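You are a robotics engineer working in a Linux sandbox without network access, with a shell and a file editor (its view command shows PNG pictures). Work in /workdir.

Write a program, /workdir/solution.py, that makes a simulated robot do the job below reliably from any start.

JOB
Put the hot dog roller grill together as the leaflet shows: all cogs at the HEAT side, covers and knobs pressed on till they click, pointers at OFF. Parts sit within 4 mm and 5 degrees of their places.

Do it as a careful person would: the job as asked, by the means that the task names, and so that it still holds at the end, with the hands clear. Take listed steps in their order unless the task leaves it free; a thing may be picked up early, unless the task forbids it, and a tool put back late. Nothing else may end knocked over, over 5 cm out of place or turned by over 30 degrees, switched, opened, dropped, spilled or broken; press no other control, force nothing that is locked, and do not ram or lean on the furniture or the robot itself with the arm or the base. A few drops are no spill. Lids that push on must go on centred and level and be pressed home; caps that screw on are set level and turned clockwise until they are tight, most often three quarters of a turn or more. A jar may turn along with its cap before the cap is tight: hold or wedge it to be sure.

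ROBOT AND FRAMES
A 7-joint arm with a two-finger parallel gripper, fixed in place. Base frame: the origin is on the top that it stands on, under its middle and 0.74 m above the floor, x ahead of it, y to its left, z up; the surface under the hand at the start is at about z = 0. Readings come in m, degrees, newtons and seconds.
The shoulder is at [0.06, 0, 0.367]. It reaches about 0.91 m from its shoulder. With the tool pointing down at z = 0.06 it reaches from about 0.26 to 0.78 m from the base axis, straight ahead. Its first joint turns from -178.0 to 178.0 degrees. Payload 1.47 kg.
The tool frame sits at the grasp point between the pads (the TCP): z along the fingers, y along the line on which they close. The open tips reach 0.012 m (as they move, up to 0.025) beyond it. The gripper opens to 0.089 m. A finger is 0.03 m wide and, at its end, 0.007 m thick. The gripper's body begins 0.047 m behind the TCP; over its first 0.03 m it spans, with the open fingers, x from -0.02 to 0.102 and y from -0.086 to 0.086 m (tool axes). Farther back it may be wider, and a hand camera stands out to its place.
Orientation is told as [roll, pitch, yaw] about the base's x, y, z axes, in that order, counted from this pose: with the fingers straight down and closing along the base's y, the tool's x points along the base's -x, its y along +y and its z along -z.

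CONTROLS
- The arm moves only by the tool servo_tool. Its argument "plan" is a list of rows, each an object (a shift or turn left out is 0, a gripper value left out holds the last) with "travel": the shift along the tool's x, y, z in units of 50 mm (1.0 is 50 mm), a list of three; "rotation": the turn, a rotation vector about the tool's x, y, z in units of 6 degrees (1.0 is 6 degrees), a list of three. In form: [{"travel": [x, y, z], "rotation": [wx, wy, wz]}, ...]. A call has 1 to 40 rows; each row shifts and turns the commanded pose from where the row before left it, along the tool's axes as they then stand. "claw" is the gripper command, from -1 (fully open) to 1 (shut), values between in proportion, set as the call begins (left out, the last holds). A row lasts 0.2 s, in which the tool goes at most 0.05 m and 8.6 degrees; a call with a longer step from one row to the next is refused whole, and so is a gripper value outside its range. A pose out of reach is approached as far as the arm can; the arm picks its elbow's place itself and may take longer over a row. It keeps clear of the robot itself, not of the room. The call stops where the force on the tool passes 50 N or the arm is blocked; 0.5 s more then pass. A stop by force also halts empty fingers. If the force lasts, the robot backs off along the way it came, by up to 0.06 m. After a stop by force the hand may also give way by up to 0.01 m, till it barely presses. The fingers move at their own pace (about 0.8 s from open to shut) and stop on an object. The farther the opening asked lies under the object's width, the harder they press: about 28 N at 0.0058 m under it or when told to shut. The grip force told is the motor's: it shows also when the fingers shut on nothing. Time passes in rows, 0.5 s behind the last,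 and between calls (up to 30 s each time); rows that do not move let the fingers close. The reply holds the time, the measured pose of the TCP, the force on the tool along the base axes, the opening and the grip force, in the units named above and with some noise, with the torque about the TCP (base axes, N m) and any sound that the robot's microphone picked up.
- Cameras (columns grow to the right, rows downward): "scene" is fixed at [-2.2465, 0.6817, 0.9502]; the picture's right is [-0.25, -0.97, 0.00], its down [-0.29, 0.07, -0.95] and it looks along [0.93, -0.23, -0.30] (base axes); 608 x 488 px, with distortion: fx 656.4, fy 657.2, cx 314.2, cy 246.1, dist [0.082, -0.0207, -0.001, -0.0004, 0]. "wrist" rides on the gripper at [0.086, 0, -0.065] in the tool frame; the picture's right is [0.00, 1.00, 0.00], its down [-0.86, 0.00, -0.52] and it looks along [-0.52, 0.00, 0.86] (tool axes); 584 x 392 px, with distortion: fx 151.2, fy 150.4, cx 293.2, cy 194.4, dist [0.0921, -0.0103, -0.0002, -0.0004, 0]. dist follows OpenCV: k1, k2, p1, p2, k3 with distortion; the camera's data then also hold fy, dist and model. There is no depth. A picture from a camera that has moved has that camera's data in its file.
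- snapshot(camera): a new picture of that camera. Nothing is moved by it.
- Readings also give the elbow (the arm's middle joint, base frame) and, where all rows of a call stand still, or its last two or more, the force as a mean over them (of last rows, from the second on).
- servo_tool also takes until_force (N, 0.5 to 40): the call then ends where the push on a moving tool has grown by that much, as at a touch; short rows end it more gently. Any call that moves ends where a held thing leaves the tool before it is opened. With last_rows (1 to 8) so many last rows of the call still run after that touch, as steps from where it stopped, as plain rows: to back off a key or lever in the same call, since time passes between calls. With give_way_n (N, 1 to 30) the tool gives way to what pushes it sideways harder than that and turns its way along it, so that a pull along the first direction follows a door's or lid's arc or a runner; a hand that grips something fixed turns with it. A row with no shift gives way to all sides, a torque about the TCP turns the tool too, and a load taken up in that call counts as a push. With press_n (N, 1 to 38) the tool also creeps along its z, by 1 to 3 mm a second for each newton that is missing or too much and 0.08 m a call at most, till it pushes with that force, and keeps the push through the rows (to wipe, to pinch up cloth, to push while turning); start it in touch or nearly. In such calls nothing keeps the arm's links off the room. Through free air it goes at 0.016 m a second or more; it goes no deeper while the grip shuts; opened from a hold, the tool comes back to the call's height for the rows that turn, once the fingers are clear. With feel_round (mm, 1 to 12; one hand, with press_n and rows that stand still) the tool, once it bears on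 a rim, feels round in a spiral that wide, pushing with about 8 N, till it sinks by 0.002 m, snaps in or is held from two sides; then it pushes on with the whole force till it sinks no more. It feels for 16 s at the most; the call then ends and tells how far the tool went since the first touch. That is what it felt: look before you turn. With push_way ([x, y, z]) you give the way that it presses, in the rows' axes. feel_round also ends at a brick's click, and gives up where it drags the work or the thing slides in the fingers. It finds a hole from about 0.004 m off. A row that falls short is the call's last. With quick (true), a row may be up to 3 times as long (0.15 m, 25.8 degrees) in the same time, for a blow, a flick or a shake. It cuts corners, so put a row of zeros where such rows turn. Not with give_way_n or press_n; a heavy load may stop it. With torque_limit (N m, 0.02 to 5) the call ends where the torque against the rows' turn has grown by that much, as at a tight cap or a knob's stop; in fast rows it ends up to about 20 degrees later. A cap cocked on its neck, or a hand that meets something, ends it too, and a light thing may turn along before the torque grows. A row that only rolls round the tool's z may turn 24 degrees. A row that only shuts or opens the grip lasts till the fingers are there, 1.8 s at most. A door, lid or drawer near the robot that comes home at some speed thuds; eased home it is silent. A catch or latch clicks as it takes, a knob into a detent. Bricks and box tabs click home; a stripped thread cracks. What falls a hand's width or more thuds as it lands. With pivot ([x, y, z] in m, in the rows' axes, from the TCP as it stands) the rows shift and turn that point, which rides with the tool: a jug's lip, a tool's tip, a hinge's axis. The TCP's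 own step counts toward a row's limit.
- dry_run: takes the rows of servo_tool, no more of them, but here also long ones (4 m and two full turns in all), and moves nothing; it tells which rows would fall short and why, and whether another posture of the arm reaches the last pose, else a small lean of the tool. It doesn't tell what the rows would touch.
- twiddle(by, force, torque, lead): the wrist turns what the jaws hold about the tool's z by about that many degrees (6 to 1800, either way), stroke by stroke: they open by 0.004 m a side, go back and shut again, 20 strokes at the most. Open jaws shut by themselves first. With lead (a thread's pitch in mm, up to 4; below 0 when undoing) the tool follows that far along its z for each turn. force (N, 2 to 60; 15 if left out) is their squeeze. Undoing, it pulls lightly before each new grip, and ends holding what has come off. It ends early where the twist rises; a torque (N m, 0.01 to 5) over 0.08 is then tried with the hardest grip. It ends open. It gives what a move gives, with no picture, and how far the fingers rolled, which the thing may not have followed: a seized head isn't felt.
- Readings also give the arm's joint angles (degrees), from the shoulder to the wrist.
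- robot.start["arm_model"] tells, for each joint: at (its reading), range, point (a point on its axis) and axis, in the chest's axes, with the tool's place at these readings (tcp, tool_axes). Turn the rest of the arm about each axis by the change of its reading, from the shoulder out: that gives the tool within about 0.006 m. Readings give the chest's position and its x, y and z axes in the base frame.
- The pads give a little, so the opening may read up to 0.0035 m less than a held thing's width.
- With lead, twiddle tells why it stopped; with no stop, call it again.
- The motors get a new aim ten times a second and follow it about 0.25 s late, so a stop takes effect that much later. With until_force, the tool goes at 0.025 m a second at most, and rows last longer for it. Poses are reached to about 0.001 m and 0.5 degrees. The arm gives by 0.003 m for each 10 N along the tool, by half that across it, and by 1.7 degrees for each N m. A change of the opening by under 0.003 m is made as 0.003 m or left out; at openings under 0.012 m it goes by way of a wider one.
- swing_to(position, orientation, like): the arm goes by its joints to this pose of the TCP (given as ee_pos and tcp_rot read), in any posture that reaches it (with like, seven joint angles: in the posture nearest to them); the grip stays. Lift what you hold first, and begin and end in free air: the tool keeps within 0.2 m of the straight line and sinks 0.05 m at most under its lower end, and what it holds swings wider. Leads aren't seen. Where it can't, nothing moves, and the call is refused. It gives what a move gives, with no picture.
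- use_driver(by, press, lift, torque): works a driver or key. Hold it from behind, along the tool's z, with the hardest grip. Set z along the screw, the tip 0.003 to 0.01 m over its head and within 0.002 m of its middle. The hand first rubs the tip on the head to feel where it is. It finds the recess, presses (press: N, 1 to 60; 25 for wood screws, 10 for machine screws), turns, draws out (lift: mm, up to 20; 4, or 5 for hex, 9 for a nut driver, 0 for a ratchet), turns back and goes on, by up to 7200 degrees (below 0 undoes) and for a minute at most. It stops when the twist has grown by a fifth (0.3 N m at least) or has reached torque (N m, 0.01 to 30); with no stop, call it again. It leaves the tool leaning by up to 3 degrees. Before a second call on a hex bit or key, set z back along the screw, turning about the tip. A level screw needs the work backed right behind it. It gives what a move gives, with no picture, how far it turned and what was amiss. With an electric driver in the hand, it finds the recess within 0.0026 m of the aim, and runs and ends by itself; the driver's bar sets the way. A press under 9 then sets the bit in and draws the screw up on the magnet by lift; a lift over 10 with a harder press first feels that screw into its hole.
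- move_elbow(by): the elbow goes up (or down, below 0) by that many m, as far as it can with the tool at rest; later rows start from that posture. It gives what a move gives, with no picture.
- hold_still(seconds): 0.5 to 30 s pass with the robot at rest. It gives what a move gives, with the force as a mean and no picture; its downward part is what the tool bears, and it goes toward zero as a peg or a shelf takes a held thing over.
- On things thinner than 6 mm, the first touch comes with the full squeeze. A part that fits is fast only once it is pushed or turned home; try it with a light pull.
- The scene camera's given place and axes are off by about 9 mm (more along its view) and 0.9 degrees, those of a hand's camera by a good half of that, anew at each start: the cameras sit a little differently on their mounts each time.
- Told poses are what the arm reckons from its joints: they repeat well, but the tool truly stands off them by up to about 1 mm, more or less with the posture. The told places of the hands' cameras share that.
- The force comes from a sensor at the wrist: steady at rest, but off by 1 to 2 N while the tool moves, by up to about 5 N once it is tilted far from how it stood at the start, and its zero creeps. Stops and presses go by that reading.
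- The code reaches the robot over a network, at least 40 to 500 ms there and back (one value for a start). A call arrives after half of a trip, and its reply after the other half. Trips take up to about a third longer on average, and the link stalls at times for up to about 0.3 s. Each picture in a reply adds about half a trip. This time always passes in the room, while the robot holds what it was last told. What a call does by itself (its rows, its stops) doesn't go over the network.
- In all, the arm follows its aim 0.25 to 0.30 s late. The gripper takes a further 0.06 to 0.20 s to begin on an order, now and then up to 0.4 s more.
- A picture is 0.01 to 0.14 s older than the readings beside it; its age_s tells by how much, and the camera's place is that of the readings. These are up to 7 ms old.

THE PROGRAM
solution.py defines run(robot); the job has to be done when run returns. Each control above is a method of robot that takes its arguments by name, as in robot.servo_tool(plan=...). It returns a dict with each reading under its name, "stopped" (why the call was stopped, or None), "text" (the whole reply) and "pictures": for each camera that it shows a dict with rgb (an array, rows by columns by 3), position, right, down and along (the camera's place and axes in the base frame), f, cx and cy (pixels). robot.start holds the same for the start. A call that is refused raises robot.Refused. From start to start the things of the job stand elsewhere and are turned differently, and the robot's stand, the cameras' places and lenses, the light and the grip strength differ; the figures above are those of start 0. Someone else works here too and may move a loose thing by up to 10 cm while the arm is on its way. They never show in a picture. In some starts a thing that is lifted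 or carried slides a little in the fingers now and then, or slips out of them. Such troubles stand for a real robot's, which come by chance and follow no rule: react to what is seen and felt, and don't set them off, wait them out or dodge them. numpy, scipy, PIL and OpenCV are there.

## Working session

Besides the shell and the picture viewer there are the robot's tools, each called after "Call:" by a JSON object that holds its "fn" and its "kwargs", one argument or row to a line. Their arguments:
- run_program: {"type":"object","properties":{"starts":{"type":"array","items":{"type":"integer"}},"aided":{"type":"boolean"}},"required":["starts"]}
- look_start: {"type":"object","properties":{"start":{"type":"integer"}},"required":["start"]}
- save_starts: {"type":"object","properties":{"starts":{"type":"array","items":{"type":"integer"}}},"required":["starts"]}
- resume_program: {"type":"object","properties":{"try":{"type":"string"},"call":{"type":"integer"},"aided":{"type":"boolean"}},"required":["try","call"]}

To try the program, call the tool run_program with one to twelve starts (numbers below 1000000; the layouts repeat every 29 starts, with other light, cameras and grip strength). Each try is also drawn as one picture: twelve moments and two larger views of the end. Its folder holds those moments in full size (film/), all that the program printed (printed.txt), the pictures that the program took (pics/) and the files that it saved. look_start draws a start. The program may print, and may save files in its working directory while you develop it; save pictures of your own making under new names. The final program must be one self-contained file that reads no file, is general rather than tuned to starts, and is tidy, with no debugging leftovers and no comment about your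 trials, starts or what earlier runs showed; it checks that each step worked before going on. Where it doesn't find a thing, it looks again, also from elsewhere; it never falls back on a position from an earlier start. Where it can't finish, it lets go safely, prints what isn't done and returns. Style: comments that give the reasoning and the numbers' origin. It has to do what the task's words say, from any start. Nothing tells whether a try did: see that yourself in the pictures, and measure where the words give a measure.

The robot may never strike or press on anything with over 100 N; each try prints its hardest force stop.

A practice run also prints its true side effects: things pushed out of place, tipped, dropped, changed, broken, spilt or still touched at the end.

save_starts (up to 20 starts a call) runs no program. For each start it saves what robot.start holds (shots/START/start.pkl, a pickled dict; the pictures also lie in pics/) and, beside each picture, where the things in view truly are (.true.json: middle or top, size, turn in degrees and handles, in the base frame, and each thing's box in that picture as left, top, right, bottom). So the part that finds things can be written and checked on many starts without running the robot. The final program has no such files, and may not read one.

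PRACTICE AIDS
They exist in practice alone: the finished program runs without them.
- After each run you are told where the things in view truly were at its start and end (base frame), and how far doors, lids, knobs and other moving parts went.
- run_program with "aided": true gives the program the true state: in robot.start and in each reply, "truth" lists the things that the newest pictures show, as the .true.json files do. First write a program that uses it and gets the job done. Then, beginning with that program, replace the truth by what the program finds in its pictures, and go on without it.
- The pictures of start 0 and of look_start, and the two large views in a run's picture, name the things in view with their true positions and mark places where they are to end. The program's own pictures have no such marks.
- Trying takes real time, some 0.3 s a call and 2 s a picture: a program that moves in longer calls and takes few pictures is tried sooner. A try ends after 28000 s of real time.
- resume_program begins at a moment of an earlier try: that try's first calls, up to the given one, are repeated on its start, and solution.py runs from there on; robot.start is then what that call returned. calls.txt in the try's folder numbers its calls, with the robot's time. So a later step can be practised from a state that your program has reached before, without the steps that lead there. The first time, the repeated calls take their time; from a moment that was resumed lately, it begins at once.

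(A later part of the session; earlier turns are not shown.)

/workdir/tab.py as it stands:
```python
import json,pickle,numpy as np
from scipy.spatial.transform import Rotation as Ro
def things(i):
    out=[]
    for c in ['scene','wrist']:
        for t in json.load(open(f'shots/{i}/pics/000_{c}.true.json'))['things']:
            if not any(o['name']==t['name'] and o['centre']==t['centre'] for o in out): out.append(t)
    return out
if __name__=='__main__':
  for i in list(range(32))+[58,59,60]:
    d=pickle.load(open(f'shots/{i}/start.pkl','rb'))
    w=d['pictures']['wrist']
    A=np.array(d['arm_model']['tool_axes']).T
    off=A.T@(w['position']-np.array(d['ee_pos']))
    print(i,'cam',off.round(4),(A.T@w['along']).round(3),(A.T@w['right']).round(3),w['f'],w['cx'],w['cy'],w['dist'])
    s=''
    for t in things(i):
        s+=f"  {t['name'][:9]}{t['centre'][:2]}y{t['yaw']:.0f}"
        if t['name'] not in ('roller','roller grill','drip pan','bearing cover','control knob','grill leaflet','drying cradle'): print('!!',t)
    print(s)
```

```bash
cd /workdir && cat src/f_plan.py
```

```text
# ---------------------------------------------------------------- planning

CARRY = 0.175       # at this height of the TCP a held part clears the grill by 2 cm


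def aloft(T):
    return raised(T, max(CARRY - T[2, 3], 0))


@functools.cache
def hand_points(gap):
    """Points (tool frame) through the hand, with 2 mm to spare. The fingers' last 8 mm
    are left out, which come close to what a part lies on by design."""
    half = gap / 2 / MM
    camera = apply(frame(0.086, 0, -0.065) @ tilt(about_y=-31),
                   filled(box((-19, 19), (-19, 19), (-25, 2)), 0.02))
    boxes = [box((-22, 22), (-56, 56), (-77, -45)), box((-38, 38), (-56, 56), (-200, -75)),  # body
             box((-60, 85), (-20, 20), (-124, -82)),                    # the camera's bracket
             box((-14, 14), (-55 - 0.76 * half, 55 + 0.76 * half), (-75, -33))]     # knuckles
    for s in (-1, 1):
        boxes += [box((-15, 15), (s * half, s * (half + 8)), (-5, 17)),
                  box((-16, 16), (s * half, s * (half + 16)), (-35, -5))]
    return np.vstack([camera] + [filled(b, 0.02) for b in boxes])


def strain(T):
    """A cost for how near a pose is to the arm's limits; infinite beyond them."""
    roll, lean, side = stance(T)[3:]
    out, up = wrist(T)
    # The wrist gets from 0.134 to 0.649 m from the shoulder; with the elbow out to the side,
    # which uses up some of the roll, to 0.105. From a low pose it has to rise past the shoulder.
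    far, near = np.hypot(out, up), np.hypot(out, max(up, 0))
    if abs(roll) > (160 if near > 0.14 else 110) or far > 0.643 or out < 0.105:
        return np.inf
    return (2 * (roll / 160) ** 4 + np.hypot(lean, 1.5 * side) / 10
            + 3 * ramp(far, 0.618, 0.643) ** 2 + 14 * ramp(near, 0.145, 0.105) ** 2)


def crowding(room, poses, points, margin, but=None):
    """A cost for how far within a margin the points that ride with the tool, and the
    forearm, come to things in any of some poses; infinite if they touch."""
    points = apply(np.asarray(poses), points)
    gaps = [distance(points, T, b).min() for T, b in room.obstacles() if T is not but]
    gaps.append(distance(np.vstack([forearm(T) for T in poses]),
                         room.leaflet, LEAFLET_BOX).min() - 0.055)
    if min(gaps) < 0:
        return np.inf
    # Walls stand right behind some of the table's edges, so it goes beyond them only if it must.
    overhang = max(1 + distance(points, *room.table).max() / 0.015, 0)
    return 4 * np.sum(np.maximum(1 - np.array(gaps) / margin, 0) ** 2) + min(4 * overhang ** 2, 25 + overhang)


def stand(room, T, gap, but=None):
    """The cost of going down to a tool pose and working there."""
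    cost = strain(T)
    tips = apply(T, corners(box((-15, 15), (-7 - gap / 2 / MM, 7 + gap / 2 / MM), (25, 25))))
    if cost == np.inf or min(tips[:, 2].min(), apply(T, hand_points(gap))[:, 2].min() - 0.002) < 0.0015:
        return np.inf
    cost += sum(6 for F in room.failures if np.all(np.less(apart(F, T), (0.015, 8))))
    return cost + crowding(room, [raised(T, dz) for dz in (0, 0.04, 0.08, 0.12)],
                           hand_points(gap), 0.015, but)


def easiest(room, kind, pose, grasp, gap, but=None):
    """The cost of a grasp on a part at a pose, and the likeness of the part that suits it best."""
    return min(((stand(room, pose @ like @ grasp, gap, but), like) for like in kind.likenesses),
               key=first)


def ways_in(room, kind, goal):
    """For each grasp that can put a part at its goal: (cost, grasp, its pose on the grill)."""
    ways, stray = [], max(room.lying(kind), key=lambda T: T[2, 3], default=None)
    for grasp, cost in kind.grasps():
        more, like = easiest(room, kind, room.grill @ goal, grasp, kind.release, stray)
        if more < np.inf:
            ways.append((cost + more, grasp, goal @ like))
    return sorted(ways, key=first)


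def best_way(room, kind, pose, ways):
    """The cheapest of some ways for a part that lies at a pose, with the pick's cost added."""
    best = (np.inf, None, None)
    for cost, grasp, end in ways:
        if cost < best[0]:
            more, like = easiest(room, kind, pose, grasp, kind.opening, pose)
            best = min(best, (cost + more, like @ grasp, end @ inv(like)), key=first)
    return best


def is_free(room, kind, spot, but):
    """Whether a spot has bare table and room for the fingers, but for the part itself."""
    patch = apply(spot, filled(kind.bulk + np.outer([-1, 1], [0.025, 0.025, 0]), 0.01))
    bare = room.ground.read(room.ground.bare.view(np.uint8), patch) > 0
    bare |= distance(patch, but, kind.bulk) < 0.015
    return bare.all() and all(distance(patch, *o).min() > 0 for o in room.obstacles() if o[0] is not but)


def free_spots(room, kind, pose):
    """Poses on bare table in easy reach for a part that is at a pose, the nearest first."""
    spots = [frame(*hand_pose(r, bearing, 0)[:2, 3], kind.heights[0], yaw)
             for r in np.arange(0.3, 0.66, 0.05) for bearing in range(-110, 111, 5)
             for yaw in range(0, 360, 30)]
    spots.sort(key=lambda T: np.linalg.norm(T[:2, 3] - pose[:2, 3]))
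    return (spot for spot in spots if distance(spot[:3, 3], *room.table) < -0.12 and is_free(room, kind, spot, pose))


def picks(room, kind, pose, limit=np.inf):
    """The best of the grasps that can take a part at a pose for less than some cost."""
    grasps = [(cost + stand(room, pose @ like @ grasp, kind.opening, pose), like @ grasp)
              for grasp, cost in kind.grasps() for like in kind.likenesses]
    grasps.sort(key=first)
    return [grasp for cost, grasp in grasps if cost < min(grasps[0][0] + 2, limit)]


def fingertip(T, point):
    """The tool as it is turned in T, with the lowest edge of its shut fingers at a point."""
    edge = [-0.015, -0.007] * np.clip(T[2, :2] / 0.1, -1, 1)
    return shifted(T, point - apply(T, [*edge, TIP]))


# What to do with a part: 'fit' it, 'park' it on the table, 'drag' it there, or 'flip' it.
Move = collections.namedtuple('Move', 'how grasp end')


def way_round(room, kind, pose, ways, cost):
    """For a part that goes in only at some cost as it lies: a spot from which it goes in better.
    The detour itself counts 6."""
    gain = cost - ways[0][0] - 6
    grasps = picks(room, kind, pose, gain) if gain > 0 else []
    for bound in (6, gain) if gain > 6 else (6,):
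        for spot in free_spots(room, kind, pose) if grasps else ():
            grasp = next((g for g in grasps if stand(room, spot @ g, kind.opening, pose) < bound), None)
            if grasp is not None and best_way(room, kind, spot, ways)[0] < ways[0][0] + bound:
                return Move('park', grasp, spot)


def way_up(room, pose):
    """For a knob that has fallen over: take it with the hand pitched one way and set it down
    pitched the other. It drops upright from 45 degrees; from its head that takes two goes."""
    middle, fallen = KNOB.middle(pose), np.degrees(np.arccos(max(pose[2, 2], -1)))
    sides = range(0, 360, 15) if fallen > 150 else [heading(pose[:, 2])]
    options = []
    # The camera limits the pitch to -30 degrees, the wrist to 55.
    for side, sign, pitch in itertools.product(sides, (1, -1), (-30, -15, 0, 15, 35, 55)):
        # The tips reach 8 mm past its middle, and stay over what it lies on.
        tool = frame(*middle, side + 90 + 90 * sign) @ pinch(0, 0, 0, pitch) @ frame(z=0.008)
        lowest = middle[2] - 0.008 * np.cos(np.radians(pitch)) - corner_drop(pitch) * MM
        tool = raised(tool, max(apply(pose, KNOB.body)[:, 2].min() + 0.0025 - lowest, 0))
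        last = np.clip(pitch + sign * fallen, -30, 55)
        left = fallen - abs(last - pitch)
        cost = stand(room, tool, KNOB.opening, pose) + left / 10 + 10 * (left > 42)
        options.append((cost, inv(pose) @ tool, last))
    cost, grasp, last = min(options, key=first)
    for spot in free_spots(room, KNOB, pose) if cost < np.inf else ():
        r, bearing = polar(spot)
        end = hand_pose(r, bearing, 0, 0, last) @ inv(grasp)
        end = shifted(end, spot[:3, 3] - KNOB.middle(end))
        end = raised(end, -min(apply(end, KNOB.body)[:, 2].min(),
                               apply(end @ grasp, [[-0.015, 0, TIP], [0.015, 0, TIP]])[:, 2].min() - 0.002))
        if (last < 0 or r > 0.48) and stand(room, end @ grasp, KNOB.opening, pose) < 9:
            return Move('park', grasp, end)


def way_flat(room, pose):
    """For a cover on its edge: set it down leaning 36 degrees; from 28 on it tips over."""
    upper = frame(z=0.008) @ tilt(about_x=-90 * np.sign(pose[2, 1]))
    grasp = min((upper @ like @ pinch(-14, 0, 3, pitch) for like in COVER.likenesses for pitch in (0, 15)),
                key=lambda g: stand(room, pose @ g, COVER.opening, pose))
    for spot in free_spots(room, COVER, pose) if stand(room, pose @ grasp, COVER.opening, pose) < np.inf else ():
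        end = COVER.lie(*spot[:3, 3], frame(yaw=heading(spot[:, 0])) @ tilt(about_x=36) @ inv(upper) @ frame(z=0.008))
        if stand(room, raised(end, 0.01) @ grasp, COVER.span(grasp), pose) < 15:
            return Move('park', grasp, end)


# A cover is turned over end for end. It is taken by its end with the camera as low as it can be.
END_GRASP = pinch(-82, 0, 2.5 + corner_drop(-30), -30)


def somersault(pose):
    """Tool poses that turn over a cover held by END_GRASP, in the place where it lies. The hand
    pitches until the cover leans 12 degrees past upright, with its free end on the table. Then it
    goes down in an arc round that end, and the cover swivels between the pads."""
    hinge = pose @ frame(-0.104)

    def tool(slope, pitch):
        # The middle of the patch that the pads touch, on the cover and on the fingers.
        held = apply(hinge @ tilt(about_y=-slope), [0.194, 0, 0.005])
        T = pose @ pinch(0, 0, 0, pitch)
        return shifted(T, held - apply(T, [0.006, 0, TIP - 0.005]))

    down = [tool(*step) for step in ((78, 72), (67, 72), (56, 65), (43, 50), (25, 25), (4, 0))]
    return [raised(pose @ END_GRASP, 0.21), raised(down[0], 0.025)], down


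def way_over(room, pose):
    """For a cover on its back: turn it over, if need be after moving it to where that can be done."""
    def cost(spot):
        up, down = somersault(spot)
        # The wrist has the most room when the cover points at the robot.
        return (stand(room, spot @ END_GRASP, COVER.opening, pose) + abs(stance(spot @ END_GRASP)[3]) / 3
                + max(map(strain, up + down)) + crowding(room, up + down, hand_points(COVER.width), 0.03, pose))

    spot = min((pose @ like for like in COVER.likenesses), key=cost)
    if on_table(COVER, pose) and cost(spot) < 35:
        return Move('flip', inv(pose) @ spot @ END_GRASP, spot)
    grasps = picks(room, COVER, pose)
    for bound in (17, 30):
        for spot in free_spots(room, COVER, pose):
            if min(cost(spot @ like) for like in COVER.likenesses) < bound:
                for grasp in grasps:
                    if stand(room, spot @ grasp, COVER.opening, pose) < bound:
                        return Move('park', grasp, spot)
    raise Trouble('there is no room to turn it over')


def drag_tools(room, kind, pose):
    """The best few (cost, tool pose) for pressing on a part's top. A lean lengthens the reach,
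    and beside the grill the hand has to be square with it."""
    rise = kind.top - kind.bulk.mean(0)[2] if upright(pose) else 0.015
    tools = []
    for along in (0, -0.07, 0.07) if kind.size[0] > 0.18 else (0,):
        top = shifted(pose, kind.middle(pose) - pose[:3, 3] + along * pose[:3, 0] + [0, 0, rise])
        r, bearing = polar(top)
        square = (bearing - heading(room.grill[:, 0])) % 90
        for way in itertools.product((0, -90, 90, *(square + np.arange(-180, 180, 90))),
                                     (0, -15, 15, -30, 25, 35, -45, 45), (0, -15, 15, -30, 30)):
            T = fingertip(hand_pose(r, bearing, 0, *way), top[:3, 3])
            tools.append((stand(room, T, 0, pose) + 50 * abs(along), T))
    return sorted(tools, key=first)[:12]


def way_to_drag(room, kind, pose):
    """For a part that the fingers can't get round, too far out or too close to something:
    they press on its top and slide it to where they can."""
    tools, marks = drag_tools(room, kind, pose), filled(kind.bulk, 0.02)
    level = kind.lie(*kind.foot(pose), frame(yaw=heading(pose[:, 0])))
    grasps = [like @ grasp for grasp, _ in kind.grasps() for like in kind.likenesses]
    options = []
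    for length, turn in itertools.product((0.05, 0.09, 0.13, 0.17, 0.21), range(-165, 181, 15)):
        by = -length * frame(yaw=polar(pose)[1] + turn)[:3, 0]
        swept = apply(np.linspace(pose, shifted(pose, by), 8), marks)
        gaps = np.min([distance(swept, *o) for o in room.obstacles() if o[0] is not pose], 0)
        if gaps.min() > min(gaps[0].min(), 0) - 0.002 and 0.24 < polar(shifted(pose, by))[0] < 0.7:
            # What isn't bare, and is neither known nor in its shade, may be the cradle.
            unknown = ((gaps > 0.02) & (distance(swept, pose, kind.bulk) > 0.015)
                       & (room.ground.read(room.ground.bare.view(np.uint8), swept) == 0))
            options.append((length + abs(turn) / 5000 + 2 * unknown.mean(), by))
    for bound, (_, by) in itertools.product((12, 40), sorted(options, key=first)):
        cost, tool = min(((cost + stand(room, shifted(T, by), 0, pose), T) for cost, T in tools), key=first)
        if cost < bound + 3 and any(stand(room, shifted(level, by) @ grasp, kind.opening, pose) < bound
                                    for grasp in grasps[::1 + len(grasps) // 40]):
            if all(stand(room, shifted(tool, k * by), 0, pose) < np.inf for k in (0.25, 0.5, 0.75)):
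                return Move('drag', inv(pose) @ tool, shifted(pose, by))


def next_move(room, kind, pose, ways):
    if kind in (KNOB, COVER) and not upright(pose):
        move = (way_up if kind is KNOB else way_flat)(room, pose)
    else:
        cost, grasp, end = best_way(room, kind, pose, ways)
        if not (on_table(kind, pose) and is_level(pose)):
            cost = np.inf       # it is laid on the table first, where it can be seen exactly
        move = way_round(room, kind, pose, ways, cost) or (cost < np.inf and Move('fit', grasp, end))
    move = move or way_to_drag(room, kind, pose)
    if not move:
        raise Trouble('the fingers cannot get at it')
    return move


def vantages(room, view, points, height, count, variant):
    """Hand poses that between them show the most of some points, from near by and more than
    once. Each variant has other poses to choose from."""
    poses = [hand_pose(r + 0.033 * (variant % 3), bearing + 5 * variant % 12, height, roll + 20 * (variant % 4))
             for r in np.arange(0.2, 0.61, 0.1) for bearing in range(-120, 120, 12) for roll in (-120, -30, 60)]
    screens = room.screens() + room.fitted()
    merit = np.array([v.sees(points, screens) * ramp(np.linalg.norm(points - v.eye[:3, 3], axis=1), 2.4 * height, height)
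                      for v in map(view.imagined, poses)])
    need, chosen = np.ones(len(points)), []
    while len(chosen) < count and merit.any():
        k = np.argmax(merit @ need)
        if strain(poses[k]) + crowding(room, [poses[k]], hand_points(OPEN), 0.03) < 3:
            chosen.append(poses[k])
            need *= 1 - 0.9 * merit[k]
        merit[k] = 0
    return sorted(chosen, key=lambda T: polar(T)[1])


def best_route(room, routes, points):
    """Of some (cost, waypoints), the waypoints that are cheapest with crowding added."""
    best, least = None, np.inf
    for cost, way in sorted(routes, key=first):
        if cost < least:
            poses = np.vstack([sweep(*leg) for leg in itertools.pairwise(way)])
            cost += crowding(room, poses, points, 0.02)
            if cost < least and all(strain(T) < np.inf for T in poses):
                best, least = way, cost
    return best


def high_routes(A, B):
    """The direct way at carrying height or above, and ways by an arc nearer to the robot
    or higher up."""
    A, B = aloft(A), aloft(B)
    yield 0, [A, B]
    for r, z in itertools.product((0.45, 0.36, 0.28), (CARRY, 0.24, 0.34)):
        arc = [hand_pose(r, s[1], z, s[3]) for s in (stance(A), stance(B))]
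        yield 0.5 + 10 * (z - CARRY), [A, *arc, B]


def low_routes(room, A, B, points, load):
    """Ways for a part, whose points are the load, that keep low and over bare table for as
    long as they can, so that little harm is done if it slips."""
    heights = room.heights()
    a, b = stance(A), stance(B)
    vias = itertools.product(np.arange(0.25, 0.66, 0.1), np.linspace(a[1], b[1], 5), (a[3], b[3]))
    for corners_ in [[A, B]] + [[A, moved(B, *via), B] for via in vias]:
        legs = [sweep(*leg) for leg in itertools.pairwise(corners_)]
        poses = np.vstack(legs)
        at = apply(poses, points)
        needed = poses[:, 2, 3] + (room.ground.read(heights, at) + 0.015 - at[..., 2]).max(1)
        # It goes up only once, just before it has to.
        low, high = max(needed[0], A[2, 3]), max(needed.max(), A[2, 3], B[2, 3])
        k = np.argmax(np.append(needed[1:] > low + 0.004, True))
        ends = np.cumsum([len(leg) for leg in legs]) - 1
        way = ([at_height(poses[i], low) for i in [0, *ends[ends < k], k]]
               + [at_height(poses[i], high) for i in [k, *ends[ends > k]]])
        at = apply(poses, load)
        travel = np.linalg.norm(np.diff(at, axis=0), axis=-1).mean(1)
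        under = room.ground.read(heights, at[1:]).mean(1) - heights.min()
        yield 5 * np.sum(travel * (1 + 60 * under + (np.arange(len(travel)) >= k))), way
```

```bash
cd /workdir && cat src/g_job.py
```

```text
# ---------------------------------------------------------------- the job

# The leaflet's steps in their order, with each part's pose on the grill.
STEPS = ([(PAN, frame(0, 0.03, 0.05))]
         + [(ROLLER, frame(0.0004, y * MM, 0.086)) for y in (102, 66, 30, -6, -42)]
         + [(COVER, frame(x, 0.03, 0.1, 90)) for x in (-0.12, 0.12)]
         + [(KNOB, frame(x, -0.108, 0.0504, 90)) for x in (-0.085, 0.085)])


class Job:
    def __init__(self, robot):
        self.arm = Arm(robot)
        self.room = None
        self.held = None        # (kind, its pose in the tool's frame)
        self.view = None        # the latest one
        self.focus = None       # where to look first if something goes wrong
        self.lost = None        # where a part was lost last
        self.surveys = 0

    @property
    def wanted(self):
        """The kinds of the parts that aren't in yet."""
        return [kind for kind, _ in STEPS[len(self.room.placed) if self.room else 0:]]

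    def missing(self, kind):
        return len(self.room.lying(kind)) < self.wanted.count(kind)

    # ------------------------------------------------------------ looking

    def look(self):
        self.view = self.arm.look()
        return self.view

    def look_from(self, pose):
        """A view from high up, before the room is known."""
        self.arm.glide(pose)
        self.arm.servo(pose)
        return self.look()

    def begin(self, attempt):
        """Find the grill, calibrate the camera on it, and map the table."""
        arm = self.arm
        arm.mount[:] = np.eye(4)
        arm.servo(at_height(arm.aim, 0.4))
        views = [self.look_from(hand_pose(0.36, polar(arm.aim)[1] + (0, 40, -40)[attempt], 0.4, 0, 10))]
        bearing = polar(spot_grill(views))[1] + 8 * attempt
        views += [self.look_from(hand_pose(0.42, bearing + turn, 0.36, 0, 20)) for turn in (45, -45, 0)]
        grill, share = find_grill(views[-1], spot_grill(views), 60, range(0, 360, 30))
        print('first', share)  # DEV
        if share > 0.55:
            r, bearing = polar(grill)
            close = [self.look_from(hand_pose(max(r, 0.28), bearing, 0.24, roll)) for roll in (-100, 0, 100)]
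            grill, share = calibrate(close, views, grill)
            print('grill', grill[:2, 3].round(4), round(heading(grill[:, 0]), 1), round(share, 2), (arm.mount[:3, 3] / MM).round(1), Rotation.from_matrix(arm.mount[:3, :3]).as_rotvec(degrees=True).round(2))  # DEV
            _pk.dump((grill, arm.mount), open('cal.pkl', 'wb'))  # DEV
        if share < 0.7:
            raise Trouble('the grill is not to be seen')
        self.room = Room(views + close, grill)
        self.room.take_stock(views + close, self.wanted)

    def survey(self, around=None, fallen=False):
        """Look over the table in reach, or round a pose, from other places each time. A fallen
        part is also looked for on top of other things."""
        room = self.room
        points = np.dstack([room.ground.points[..., :2], room.heights()])[::8, ::8].reshape(-1, 3)
        middle, reach = (SHOULDER, 0.86) if around is None else (around[:3, 3], 0.2)
        points = points[(distance(points, *room.table) < 0)
                        & (np.linalg.norm((points - middle)[:, :2], axis=1) < reach)]
        self.surveys += 1
        poses = vantages(room, self.view, points, *((0.28, 6) if around is None else (0.22, 4)), self.surveys)
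        print('  survey', around is None, [tuple(float(x) for x in stance(T)[[0, 1, 3]].round(2)) for T in poses])  # DEV
        views = []
        for pose in poses:
            self.travel(pose)
            views.append(self.look())
        kind, goal = STEPS[len(room.placed)]
        strays = room.stray(views, kind, goal, middle) if fallen and self.missing(kind) else ()
        room.take_stock(views, self.wanted, middle, reach + 0.1, strays)

    def refind_grill(self):
        """It stands loose, so it may have been moved."""
        room = self.room
        r, bearing = polar(room.grill)
        self.travel(hand_pose(max(r, 0.28), bearing, 0.28))
        view, screens = self.look(), room.fitted()
        grill, share = fit([view], grill_edges, room.grill, (3, 3, 0, 0, 0, 1), (4, 3, 2), screens)
        print('  refind grill', ((inv(room.grill) @ grill)[:3, 3] / MM).round(1), round(share, 2))  # DEV
        if share < 0.8:
            found, better = find_grill(view, room.grill, 110, (-30, 0, 30))
            if better > share + 0.1:
                grill = fit([view], grill_edges, at_height(found, 0), (5, 5, 0, 0, 0, 1))[0]
        if np.any(np.greater(apart(grill, room.grill), (0.002, 0.7))):
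            room.grill = grill

    def local_grill(self, view):
        """The grill as a close view shows it; a part in that view shares its errors."""
        room = self.room
        screens = room.fitted() + ([(view.tool @ self.held[1], self.held[0].bulk)] if self.held else [])
        grill, share = fit([view], grill_edges, room.grill, (1, 1, 0.5, 0, 0, 0.2), screens=screens)
        shown = sum(len(P) for _, P, _ in visible_edges(view, grill_edges, room.grill, screens))
        print('  local grill', ((inv(room.grill) @ grill)[:3, 3] / MM).round(1), round(heading((inv(room.grill) @ grill)[:, 0]), 2), round(share, 2), shown)  # DEV
        if shown > 40 and share < 0.45:
            raise Trouble('the grill is not where it was')
        return grill

    def refind(self, kind, pose, views):
        """Settle a loose part on close views; whoever else works here may have moved it."""
        plain = on_table(kind, pose)
        screens = self.room.screens() if plain else []
        found, share = locate(kind, views, pose, screens)
        print('  refind', ((inv(pose) @ found)[:3, 3] / MM).round(1), round(heading((inv(pose) @ found)[:, 0]), 1), round(found[2, 2], 1), round(share, 2), self.err(kind, found))  # DEV
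        if share > (kind.likely - 0.1 if plain else 0.7):
            pose[:] = kind.refine(found, views, screens)
        elif plain:
            self.give_up(pose)

    def give_up(self, pose):
        self.room.forget(pose)
        self.room.mirages.append(pose)
        raise Trouble('it is not where it was seen')

    def measure_grip(self, view):
        """See how the part sits in the fingers, in which it may slide."""
        kind, grip = self.held
        pose, share = kind.in_hand(view, view.tool @ grip, self.room.screens() + self.room.fitted())
        new = inv(view.tool) @ pose
        print('  grip', ((new[:3, 3] - grip[:3, 3]) / MM).round(1), Rotation.from_matrix(new[:3, :3] @ grip[:3, :3].T).as_rotvec(degrees=True).round(1), round(share, 2), self.err(kind, pose, view.tool))  # DEV
        if share > 0.4:
            self.held = kind, new

    # ------------------------------------------------------------ moving

    def load(self, sag=True):
        """Points through what the hand holds, in the tool's frame."""
        if not self.held:
            return np.zeros((0, 3))
        kind, grip = self.held
        return apply(grip, filled(kind.bulk - np.outer([sag, 0], [0, 0, kind.sag]), 0.02))

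    def way_out(self, points):
        """Where to go up from; what lies under the stand's plate is drawn out first."""
        start = self.arm.aim
        ways = [(0, start)]
        for yaw, length in itertools.product(range(0, 360, 45), (0.02, 0.05)):
            way = frame(yaw=heading(start[:, 0]) + yaw)[:3, 0]
            ways.append((3 + 30 * length, shifted(start, way * length)))
        best, least = start, np.inf
        for cost, T in sorted(ways, key=first):
            if cost < least:
                poses = np.vstack([sweep(start, T)[1:], sweep(T, aloft(T))])
                cost += strain(aloft(T)) + crowding(self.room, poses, points, 0.008)
                if cost < least:
                    best, least = T, cost
        return best

    def travel(self, target):
        """Go to a pose, leaving and arriving upright. Low down, the last stretch ends at a touch."""
        arm, room = self.arm, self.room
        hand = hand_points(round(arm.gap, 3))
        arm.unfold()
        start = self.way_out(np.vstack([hand, self.load(sag=False)]))
        if start is not arm.aim:
            print('  draw out', ((start - arm.aim)[:3, 3] / MM).round())  # DEV
            arm.servo(start, 0.01)
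        # The tips stand 8 mm beyond the hand's points.
        points = np.vstack([hand, self.load(), [[0, 0, TIP]]])
        way = self.held and best_route(room, low_routes(room, start, target, points, self.load()), points)
        if self.held: print('  route', way and [(float(round(polar(T)[0], 2)), round(polar(T)[1]), round(T[2, 3] / MM)) for T in way])  # DEV
        way = way or best_route(room, high_routes(start, target), points)
        if not way:
            raise Trouble('the way is blocked')
        for pose in way:
            distance, angle = apart(arm.aim, pose)
            if angle > 1 or np.hypot(*(pose - arm.aim)[:2, 3]) > 0.005:
                arm.glide(pose)
            elif distance > 0.0005:
                arm.servo(pose, 0.02 if self.held else 0.03)
        arm.servo(target, **({'step': 0.005, 'until_force': 8} if arm.aim[2, 3] > target[2, 3] + 0.002 else {}))
        if np.any(np.greater(apart(arm.tool, target), (0.005, 2))):
            raise Trouble('the arm met something')

    def touch(self, target, depth=0.006):
        """Bring the shut fingers down onto something that should be at a tool pose, or at most
        some depth lower. Returns how much higher it is; the pads and the arm give by 1 mm."""
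        self.arm.servo(raised(target, -depth), 0.002, until_force=3)
        return self.arm.tool[2, 3] - target[2, 3] + 0.001

    # ------------------------------------------------------------ picking

    def sound(self, pose):
        """Feel how high a roller under the hand lies. In the cradle it looks much as it does
        on the table, 10 mm lower."""
        arm, over = self.arm, self.arm.aim
        along = np.clip((over - pose)[:2, 3] @ pose[:2, 0], -0.07, 0.07)
        target = fingertip(over, apply(pose, [along, 0, 0]) + [0, 0, ROLLER.top])
        arm.fingers(0)
        arm.servo(raised(target, 0.025))
        high = self.touch(target, 0.018)
        arm.servo(over)
        print('  sounded', round(high / MM, 1), self.err(ROLLER, raised(pose, high)))  # DEV
        if high < -0.015:
            self.give_up(pose)
        pose[2, 3] += high

    def approach(self, kind, pose, plan, again=True):
        """Go over a part and see exactly how it lies. Returns the move that plan makes of that."""
        arm = self.arm
        self.focus = pose
        self.travel(raised(pose @ plan(pose).grasp, 0.1))
        views = [self.look()]
        self.refind(kind, pose, views)
        if kind is ROLLER:
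            self.sound(pose)
        move = plan(pose)
        print('  plan', move.how, _f(stance(pose @ move.grasp), 2), _f(stance((self.room.grill if move.how == 'fit' else BASE) @ move.end @ move.grasp), 2))  # DEV
        arm.fingers(0 if move.how == 'drag' else kind.opening)
        if np.any(np.greater(apart(arm.aim, raised(pose @ move.grasp, 0.1)), (0.03, 20))):
            self.travel(raised(pose @ move.grasp, 0.1))
        arm.servo(raised(pose @ move.grasp, 0.035))
        before = pose.copy()
        self.refind(kind, pose, [self.look()] + views)
        if apart(before, pose)[1] > 25:
            if not again:
                raise Trouble('it is not clear how it lies')
            return self.approach(kind, pose, plan, again=False)
        arm.servo(raised(pose @ move.grasp, 0.03))
        return move

    def take(self, kind, pose, grasp):
        arm, room = self.arm, self.room
        target = pose @ grasp
        room.forget(pose)
        room.failures.append(target)
        arm.servo(target, 0.005, until_force=5)
        if apart(arm.tool, target)[0] > 0.003:
            raise Trouble('the fingers met something')
        arm.fingers(0)
        if abs(arm.gap - kind.span(grasp)) > 0.003:
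            room.mirages.append(pose)
            arm.fingers(kind.opening)
            raise Trouble('the fingers missed it')
        room.failures.pop()
        arm.width = kind.span(grasp)
        # The fingers have centred the part between them.
        self.held = kind, inv(grasp) @ frame(z=target[2, 3] - arm.tool[2, 3])
        arm.servo(raised(arm.aim, 0.02), 0.005)
        self.measure_grip(self.look())

    def drag(self, pose, move):
        """4 N let the pads' rubber take a part along."""
        arm = self.arm
        self.touch(pose @ move.grasp)
        arm.servo(shifted(arm.aim, (move.end - pose)[:3, 3]), 0.006,
                  press_n=4, push_way=arm.down, give_way_n=10)
        arm.servo(raised(arm.aim, 0.045))
        pose[:] = move.end

    # ------------------------------------------------------------ putting in

    def let_go(self):
        self.arm.fingers(self.held[0].release)
        self.held = None
        self.arm.servo(raised(self.arm.aim, 0.045), 0.01)
        self.arm.unfold()

    def park(self, spot):
        """Set the held part down on the table."""
        kind, grip = self.held
        self.focus = spot
        self.travel(raised(spot @ inv(grip), 0.035))
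        self.arm.servo(raised(spot @ inv(grip), -0.012), 0.002, until_force=4)
        self.let_go()
        self.room.loose.append((kind, spot))

    def flip(self, spot):
        """Turn the held cover over."""
        up, down = somersault(spot)
        for pose in up:
            self.arm.servo(pose, 0.02)
        for pose in down:
            self.arm.servo(pose, 0.006)
        self.let_go()
        self.room.loose.append((COVER, spot))

    def lower_in(self, end):
        """Lower the held part onto its place."""
        arm, room = self.arm, self.room
        kind = self.held[0]

        def place(grill):
            return grill @ end @ inv(self.held[1])

        self.focus = room.grill
        self.travel(raised(place(room.grill), kind.hover + 0.003))
        # A roller has the least play, 3 mm along its axis.
        for shift in (0, 1.2, -1.2):
            if shift:
                arm.servo(raised(place(room.grill), kind.hover + 0.003))
            view = self.look()
            self.measure_grip(view)
            grill = self.local_grill(view)
            target = shifted(place(grill), (grill @ end)[:3, 0] * shift * MM)
            arm.servo(raised(target, kind.hover))
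            arm.clicked = False
            arm.servo(raised(target, -0.005), 0.002, until_force=6, give_way_n=2)
            print('  touch at', ((inv(grill) @ arm.tool - inv(grill) @ target)[:3, 3] / MM).round(1), round(apart(arm.tool, target)[1], 1))  # DEV
            if arm.tool[2, 3] - target[2, 3] < kind.seated:
                return
        room.failures.append(target)
        raise Trouble('it does not go in')

    def press_home(self, forces):
        for force in forces:
            if not self.arm.clicked:
                self.arm.press(force)

    def feel(self, kind, goal, ways):
        """Press on a part's top with the shut fingers. Returns how much too high it is."""
        arm, room = self.arm, self.room
        top = apply(room.grill @ goal, [0, 0, kind.top])
        target = min((fingertip(room.grill @ end @ grasp, top) for _, grasp, end in ways),
                     key=lambda T: stand(room, T, 0))
        arm.fingers(0)
        self.travel(raised(target, 0.025))
        high = self.touch(target)
        if kind.clicks and high < 0.004:
            self.press_home((18, 26, 34))
        arm.servo(raised(arm.aim, 0.03))
        if abs(high) > 0.0015 or kind.clicks: print('  felt', round(high / MM, 1), arm.clicked)  # DEV
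        return high

    def inspect(self, kind, goal):
        """A part's place on the grill and its pose there, as seen from above the spot where it
        was let go or else from two others."""
        room = self.room
        marks = apply(room.grill @ goal, corners(kind.bulk))
        for vantage in [aloft(self.arm.aim)] + vantages(room, self.view, marks, 0.19, 2, self.surveys):
            try:
                self.travel(vantage)
            except Trouble:
                continue
            place = self.local_grill(self.look()) @ goal
            pose = kind.as_fitted(self.view, place, room.fitted())
            if pose is not None:
                return place, pose
        raise Trouble('it is not in its place')

    def put_in(self, goal, end, ways):
        kind = self.held[0]
        self.lower_in(end)
        if kind.clicks:
            # Knobs click by 18 N and covers by 24; from 28 on they slide in the fingers.
            self.press_home((14, 20, 26))
        self.let_go()
        self.check(kind, goal, ways)

    def check(self, kind, goal, ways):
        """Tick off a part that is right in its place. One that isn't counts as loose again."""
        arm, room = self.arm, self.room
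        place, pose = self.inspect(kind, goal)
        print('  RESULT', kind.name, arm.clicked, ((inv(place) @ pose)[:3, 3] / MM).round(1), round(heading((inv(place) @ pose)[:, 0]), 1), self.err(kind, room.grill @ goal))  # DEV
        good = down = np.all(np.less(apart(pose, place), (0.003, 3)))
        if good and kind.clicks and not arm.clicked:
            down = abs(self.feel(kind, goal, ways)) < 0.003
            good = arm.clicked
        elif good and kind is ROLLER:
            # An axle may hang on a block, 14 mm up.
            good = abs(self.feel(kind, goal, ways)) < 0.003
        if good:
            room.placed.append((kind, goal))
            arm.clicked = False
            return
        room.loose.append((kind, pose))
        if kind is COVER and down:
            # A cover that has fallen onto its back looks the same, but does not click.
            self.turn_over(pose)

    # ------------------------------------------------------------ the steps

    def set_aside(self):
        kind, grip = self.held
        for spot in free_spots(self.room, kind, self.arm.tool @ grip):
            if stand(self.room, raised(spot, 0.01) @ inv(grip), kind.release) < 8:
                return self.park(spot)
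        raise Trouble('there is no room to set it down')

    def recover(self, kind):
        """Get the hand free and up, and look until all parts of a kind are accounted for."""
        arm, room = self.arm, self.room
        at_grill = fallen = self.focus is room.grill
        if self.held and arm.width:
            self.set_aside()
        elif self.held:
            _drop(self)  # DEV
            self.focus = self.lost = frame(*kind.middle(arm.tool @ self.held[1]))
            self.held, fallen = None, True
            arm.fingers(0)
        if at_grill:
            self.refind_grill()
        last = room.grill if self.lost is None else self.lost
        for around, fallen in ((self.focus, fallen), (None, False), (last, True)):
            self.survey(around, fallen and around is not None)
            if not self.missing(kind):
                break

    def handle(self, kind, pose, plan):
        """Make the move that plan has for a part; for 'fit', as far as taking it."""
        move = self.approach(kind, pose, plan)
        if move.how == 'drag':
            self.drag(pose, move)
        else:
            self.take(kind, pose, move.grasp)
        if move.how == 'park':
            self.park(move.end)
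        elif move.how == 'flip':
            self.flip(move.end)
        return move

    def turn_over(self, pose):
        for _ in range(3):
            move = self.handle(COVER, pose, functools.partial(way_over, self.room))
            pose = move.end
            if move.how == 'flip':
                break

    def step(self):
        """One move toward fitting the next part."""
        room, self.focus = self.room, None
        kind, goal = STEPS[len(room.placed)]
        ways = ways_in(room, kind, goal)
        if not ways:
            raise Trouble('the hand cannot get to its place')
        if not room.lying(kind):
            raise Trouble('it is not to be seen')
        # One that lies on the grill or on top of others is in the way, so it goes first.
        pose = min(room.lying(kind), key=lambda T: (-max(kind.middle(T)[2], 0.026),
                                                    best_way(room, kind, T, ways)[0]))
        move = self.handle(kind, pose, functools.partial(next_move, room, kind, ways=ways))
        if move.how == 'fit':
            self.put_in(goal, move.end, ways)

    def work(self):
        """Go through the steps; a part is given up after 12 moves that didn't fit it."""
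        troubled, tries = False, collections.Counter()
        while self.wanted and tries[len(self.wanted)] < (12 if self.room else 3):
            kind = self.wanted[0]
            tries[len(self.wanted)] += 1
            print('==', kind.name, 11 - len(self.wanted))  # DEV
            try:
                if not self.room:
                    self.begin(tries[len(STEPS)] - 1)
                elif troubled:
                    self.recover(kind)
                troubled = False
                self.step()
            except (Trouble, self.arm.robot.Refused) as trouble:
                print(f'Trouble with the {kind.name}: {trouble}.')
                troubled = True

    def retire(self):
        """Let go of what is held, and lift the hand clear."""
        arm = self.arm
        with contextlib.suppress(Trouble, arm.robot.Refused):
            if self.held and arm.width:
                self.set_aside()
        with contextlib.suppress(Trouble, arm.robot.Refused):
            if self.held and arm.width:
                arm.servo(at_height(arm.aim, 0.02), 0.005, until_force=4)
                self.let_go()
            self.held = None
            if self.room:
                self.travel(at_height(arm.aim, max(arm.aim[2, 3], 0.24)))

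    def err(self, kind, pose, axes=None):  # DEV
        return _err(self.arm.robot, kind, pose, axes)  # DEV


def run(robot):
    job = Job(robot)
    job.work()
    job.retire()
    if job.wanted:
        print('Not done:', ', '.join(kind.name for kind in job.wanted))
    if job.room:  # DEV
        job.travel(hand_pose(max(polar(job.room.grill)[0], 0.3), polar(job.room.grill)[1], 0.24))  # DEV
        _final(job)  # DEV
```

```bash
cd /workdir && cat dbg.py tp.py sm.sh tr.sh; ls
```

```text
# ==== development only
import pickle as _pk, time as _tm, builtins as _bi
_lines=[]
def print(*a): _lines.append(' '.join(str(x) for x in a))
def wrap(d): return (d+180)%360-180
def _f(v,n=1,s=1): return '['+' '.join(f'{x*s:.{n}f}' for x in v)+']'
class Rec:
    def __init__(s,r):
        s._r=r; s.start=r.start; s.Refused=r.Refused; s.log=[('start',{},r.start)]; s.truth=r.start.get('truth')
    def __getattr__(s,n):
        def f(**k):
            try: out=getattr(s._r,n)(**k)
            except s.Refused as e:
                s.log.append((n,k,str(e))); print(f'  #{len(s.log)-1} {n} REFUSED',e); raise
            s.log.append((n,k,out))
            if out.get('truth'): s.truth=out['truth']
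            kk=' '.join(f"{a[:5]}={len(b) if a=='plan' else (round(b,2) if isinstance(b,float) else b)}" for a,b in k.items() if a not in('position','orientation','like'))
            if n=='snapshot': print(f'  #{len(s.log)-1} snap')
            elif 'ee_pos' in out:
                known=('time_s','ee_pos','tcp_rot','force','moment','finger_gap','grasp_force','joint angles','elbow','chest position','chest axes','text','pictures','truth','stopped','mean force')
                st=(out['stopped'] or '').replace('the force on the tool changed by as much as was asked','TOUCH').split('; the commanded')[0]
                print(f'  #{len(s.log)-1} {n[:5]}',kk,'t%.0f'%out['time_s'],_f(out['ee_pos'],1,1000),_f(out['tcp_rot']),'F'+_f(out['force']),'M'+_f(out['moment'],2),'g%.1f'%(out['finger_gap']*1000),'q'+_f(out['joint angles'],0),st,{a:b for a,b in out.items() if a not in known and not a.startswith(('joints allow','stopped in'))} or '')
            else: print(f'  #{len(s.log)-1} {n}',out.get('text','')[:300])
            return out
        return f
_run=run
def run(robot):
    r=Rec(robot)
    try: _run(r)
    finally:
        _pk.dump(r.log,open('log.pkl','wb'))
        print('cpu',_tm.process_time())
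        open('trace.txt','w').write('\n'.join(_lines)+'\n')
def _err(r,kind,pose,axes=None):
    """truth minus estimate, in the part's (or given) axes"""
    T=[t for t in (r.truth or []) if t['name']==kind.name]
    if not T: return ''
    c=apply(pose,kind.bulk.mean(0))
    t=min(T,key=lambda t:np.linalg.norm(np.array(t['centre'])-c))
    R=(pose if axes is None else axes)[:3,:3]
    a=wrap(t['yaw']+(90 if kind in(COVER,KNOB) else 0)-heading(pose[:,0])); per={PAN:90,COVER:180}.get(kind,360); a=(a+per/2)%per-per/2
    return 'TRUE'+_f(R.T@(np.array(t['centre'])-c),1,1000)+f' yaw{a:.1f} tilt{t["tilt"]}'
def _drop(job):
    arm=job.arm; k,g=job.held; p=(arm.tool@g)[:3,3]; arm.robot.hold_still(seconds=1); arm.look()
    T=sorted([t for t in arm.robot.truth or [] if t['name']==k.name],key=lambda t:np.hypot(*(t['centre']-p)[:2]))
    print('  DROPPED',k.name,'from',_f(p,0,1000),'grill frame',_f(apply(inv(job.room.grill),p),0,1000),[(t['centre'],t['yaw'],t['tilt'],t['foot_top_z']) for t in T[:2]])
def _final(job):
    job.arm.look(); T=job.arm.robot.truth or []
    g=[t for t in T if t['name']=='roller grill']
    if not g: return
    G=frame(*g[0]['centre'][:2],0,g[0]['yaw']); out=[]; bad=0
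    for kind,goal in STEPS:
        c=kind.middle(G@goal); C=[t for t in T if t['name']==kind.name]
        if not C: out.append('?'); bad+=1; continue
        t=min(C,key=lambda t:np.linalg.norm(t['centre']-c)); d=(t['centre']-c)*1000
        per={PAN:90,COVER:180}.get(kind,360); a=(t['yaw']-g[0]['yaw']+per/2)%per-per/2
        bad+=np.linalg.norm(d)>3.5 or abs(a)>4 or d[2]>0.9
        out.append(f'{np.linalg.norm(d):.0f}/{a:.0f}')
    print('FINAL','BAD' if bad else 'ok',' '.join(out))
from lib import *
from tab import things
import time
STEPS=[(PAN,frame(0,.03,.05))]+[(ROLLER,frame(0,y*MM,.086)) for y in (102,66,30,-6,-42)]+[(COVER,frame(x,.03,.1,90)) for x in (-.12,.12)]+[(KNOB,frame(x,-.108,.0504,90)) for x in (-.085,.085)]
class FakeGround(Ground):
    def __init__(s,T):
        s.cell=0.004; s.origin=np.array([0.25,0])-0.9; a=np.arange(-0.9,0.9,0.004); x,y=np.meshgrid(0.25+a,a,indexing='ij'); s.points=np.dstack([x,y,0*x+0.01])
        s.bare=np.ones(x.shape,bool)
        for t in T:
            h=np.array(t['size'])/2; s.bare&=distance(s.points,frame(*t['centre'][:2],0.01,t['yaw']),np.array([-h,h]))>0
        s.bare&=distance(s.points,frame(z=-0.07),STAND[0])>0
def fakeroom(T):
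    room=Room.__new__(Room); room.ground=FakeGround(T); room.table=(frame(),np.array([[-1.,-1,-1],[1,1,1]]))
    g=[t for t in T if t['name']=='roller grill'][0]; room.grill=frame(*g['centre'][:2],0,g['yaw'])
    l=[t for t in T if t['name']=='grill leaflet']
    room.leaflet=(frame(*l[0]['centre'][:2],0,l[0]['yaw']) if l else room.grill@(frame(0,0.28) if g['yaw']>-130 else frame(yaw=90)@frame(0,0.28)))@LEAFLET_FACE
    room.loose=[tpose(t) for t in T if tpose(t)[0]]; room.placed=[]; room.failures=[]; room.mirages=[]
    return room
if __name__=='__main__':
  for i in map(int,sys.argv[1:]):
    T=things(i)
    if not any(t['name']=='roller grill' for t in T): print(i,'no grill'); continue
    room=fakeroom(T); s=f'{i}:'; t0=time.time()
    for kind,goal in STEPS:
        ways=ways_in(room,kind,goal)
        c=[(best_way(room,kind,p,ways),p) for k,p in room.loose if k is kind]
        if not c: s+=f' [{kind.name[-4:]} none {len(ways)}]'; room.placed.append((kind,goal)); continue
        (cost,g,end),p=min(c,key=lambda w:w[0][0])
        if cost==np.inf:
            try: m=next_move(room,kind,p,ways); g,spot=m.grasp,m.end; room.forget(p); s+=f' [{kind.name[-4:]} {m.how} {stance(p@g)[[0,4,5]].round(2)} {polar(spot)[0]:.2f} then {best_way(room,kind,spot,ways)[0]:.1f}]'; B=spot@g; end=goal
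            except Trouble as e: s+=f' [{kind.name[-4:]} FAIL {len(ways)}]'; room.loose=[l for l in room.loose if l[1] is not p]; continue
        else: s+=f' {cost:.1f}'+(f'<{stance(p@g)[4]:.0f},{stance(p@g)[5]:.0f};{stance(room.grill@end@g)[4]:.0f},{stance(room.grill@end@g)[5]:.0f},z{g[2,3]*1000:.0f}>' if cost>9 else ''); B=room.grill@end@g
        room.loose=[l for l in room.loose if l[1] is not p]
        A=p@g; pts=np.vstack([hand_points(kind.width),apply(inv(g),filled(kind.bulk,0.02))])
        load=apply(inv(g),filled(kind.bulk-np.outer([1,0],[0,0,kind.sag]),0.02)); pts=np.vstack([pts,load]); A=raised(A,0.02); B=raised(B,kind.hover)
        w=best_route(room,low_routes(room,A,B,pts,load),pts)
        if w: pass
        else: s+='(HIGH)' if best_route(room,high_routes(A,B),pts) else '(BLOCKED)'
        room.placed.append((kind,end))
    print(s,f'{time.time()-t0:.0f}s',flush=True)
# short summary of runs
for d in "$@"; do for f in /workdir/runs/$d*/trace.txt; do echo "--- $(basename $(dirname $f))"; grep -E "^==|Trouble|DROP|FINAL|Not done|felt|plan (park|drag)|RESULT.*False False|REFUSED" $f | awk '/^==/{p=$NF;next}{print "["p"] "$0}' | sed 's/Trouble with the //' | cut -c1-210 | uniq -c | sed 's/^ *1 //'; done; done
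for d in "$@"; do for f in /workdir/runs/$d*/trace.txt; do echo "--- $f"; grep -v -E "^  #|stock" $f | cut -c1-170; grep -E "REFUSED|left the|passed|blocked" $f | cut -c1-260; done; done
__pycache__
ba0.py
base0.py
base1.py
build.sh
cal2.pkl
cal2b.pkl
dbg.py
dr.py
dr2.py
e1.py
e10.py
e11.py
e2.py
e3.py
e4.py
e5.py
e6.py
e7.py
e8.py
e9.py
ed.py
ex.sh
geo.py
h2.npy
inj.py
k0.py
kin0.py
lib.py
m2.py
meas.py
old_arm.py
pics
pp.sh
runs
shots
sm.sh
solution.py
src
src_v1
src_v2
src_v3
src_v4
start0
t1.py
t10.py
t11.py
t12.py
t13.py
t14.py
t15.py
t16.py
t17.py
t18.py
t19.py
t2.py
t20.py
t21.py
t22.py
t23.py
t24.py
t25.py
t26.py
t27.py
t28.py
t29.py
t3.py
t30.py
t31.py
t32.py
t33.py
t34.py
t35.py
t36.py
t4.py
t5.py
t6.py
t7.py
t8.py
t9.py
tab.py
tp.py
tr.sh
tw.py
tw2.py
tw3.py
v
vv.py
```

```bash
cd /workdir && cp -r src src_v5 && (timeout 500 python3 tp.py 0 1 2 3 4 5 6 7 8 9 10 11 12 13 14 > v/tpa.txt 2>&1 & timeout 500 python3 tp.py 15 16 17 18 19 20 21 22 23 24 25 26 27 28 > v/tpb.txt 2>&1; wait); cat v/tpa.txt v/tpb.txt
```

```text
0: 0.0 0.7 4.9 4.8 4.4 6.9 1.2 [over drag [ 0.78 25.   -0.  ] 0.69 then 1.1] 0.9 0.9 36s
1: 0.0 0.6 5.2 4.5 4.4 6.4 0.1 0.1 11.6<0,12;-7,-10,z30> 5.0 36s
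2: 0.1 0.6 5.0 4.3 4.8 4.5 0.2 1.7 0.4 6.1 36s
3: 0.0 0.6 5.2 4.6 4.6 5.2 0.1 6.0 3.5 4.6 35s
4: 0.2 0.9 4.4 4.5 4.9 3.7 0.1 0.1 0.3 15.6<13,-27;-21,-22,z32> 31s
5: 0.1 0.8 4.6 4.5 4.4 4.0 0.1 0.1 10.8<-15,-2;-15,-2,z31> 0.3 33s
6: 0.2 0.8 4.8 4.5 4.3 8.9 0.1 0.2 10.0<14,-6;-15,-1,z31> 7.4 37s
7: 0.0 0.6 4.9 4.4 4.7 4.7 0.1 [over drag [ 0.78 25.    0.  ] 0.68 then 0.2] 1.2 2.4 38s
8: 0.1 0.6 4.9 4.3 4.7 4.3 0.1 0.1 8.2 [knob none 544] 29s
9: 0.1 0.7 4.8 4.8 4.1 8.6 0.1 0.1 25.3<-14,10;-16,-6,z35> 1.5 36s
10: 0.0 0.5 5.0 4.8 4.5 7.3 0.1 [over drag [ 0.78 25.   -0.  ] 0.70 then 0.7] 0.4 0.8 42s
11: 0.1 1.5 4.8 5.0 4.7 5.6 0.6 0.3 0.3 0.3 38s
12: 0.2 1.0 4.9 4.8 4.8 4.7 0.1 0.2 0.3 [knob none 17] 32s
13: 0.1 1.1 4.9 4.8 4.6 5.0 0.1 0.1 0.3 7.6 36s
15: 0.2 0.8 4.7 4.6 5.2 4.4 0.2 0.2 0.9 1.0 32s
16: 0.3 0.9 4.4 4.9 4.5 4.2 0.4 0.3 0.3 [knob none 116] 34s
17: 0.2 1.0 4.8 4.7 4.4 5.7 0.1 0.1 2.2 7.0 36s
18: 0.1 0.8 4.4 4.4 4.9 3.7 0.2 0.2 0.3 4.5 36s
19: 0.1 1.0 4.7 5.0 4.6 5.0 0.1 0.1 0.3 10.2<-7,-16;-11,13,z31> 35s
20: 0.0 0.6 4.9 4.4 4.6 4.8 0.1 1.1 6.0 0.8 36s
21: 0.0 0.6 5.3 4.6 4.7 6.3 0.1 [over drag [ 0.81 35.   -0.  ] 0.68 then 0.4] 0.5 [knob none 564] 35s
22: 0.1 0.1 5.0 4.7 4.2 9.5<-3,-35;-0,-0,z15> 0.1 2.9 7.7 0.9 41s
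23: 0.1 0.7 5.0 4.6 4.1 5.1 0.1 [over drag [ 0.78 25.   -0.  ] 0.68 then 2.5] 0.3 1.1 37s
24: 0.0 0.7 5.0 4.5 5.6 4.9 0.1 7.1 0.3 3.5 36s
25: 0.0 0.8 4.9 4.2 4.6 4.4 0.1 [over drag [ 0.77 25.    0.  ] 0.68 then 0.4] 3.6 8.1 38s
26: 0.0 0.6 4.8 4.3 4.9 4.3 0.1 0.2 12.8<20,-1;-11,-17,z31> 8.9 36s
27: 0.0 0.7 5.0 4.6 4.1 5.8 0.3 0.1 9.4<-11,-5;-10,-7,z30> 1.7 37s
```

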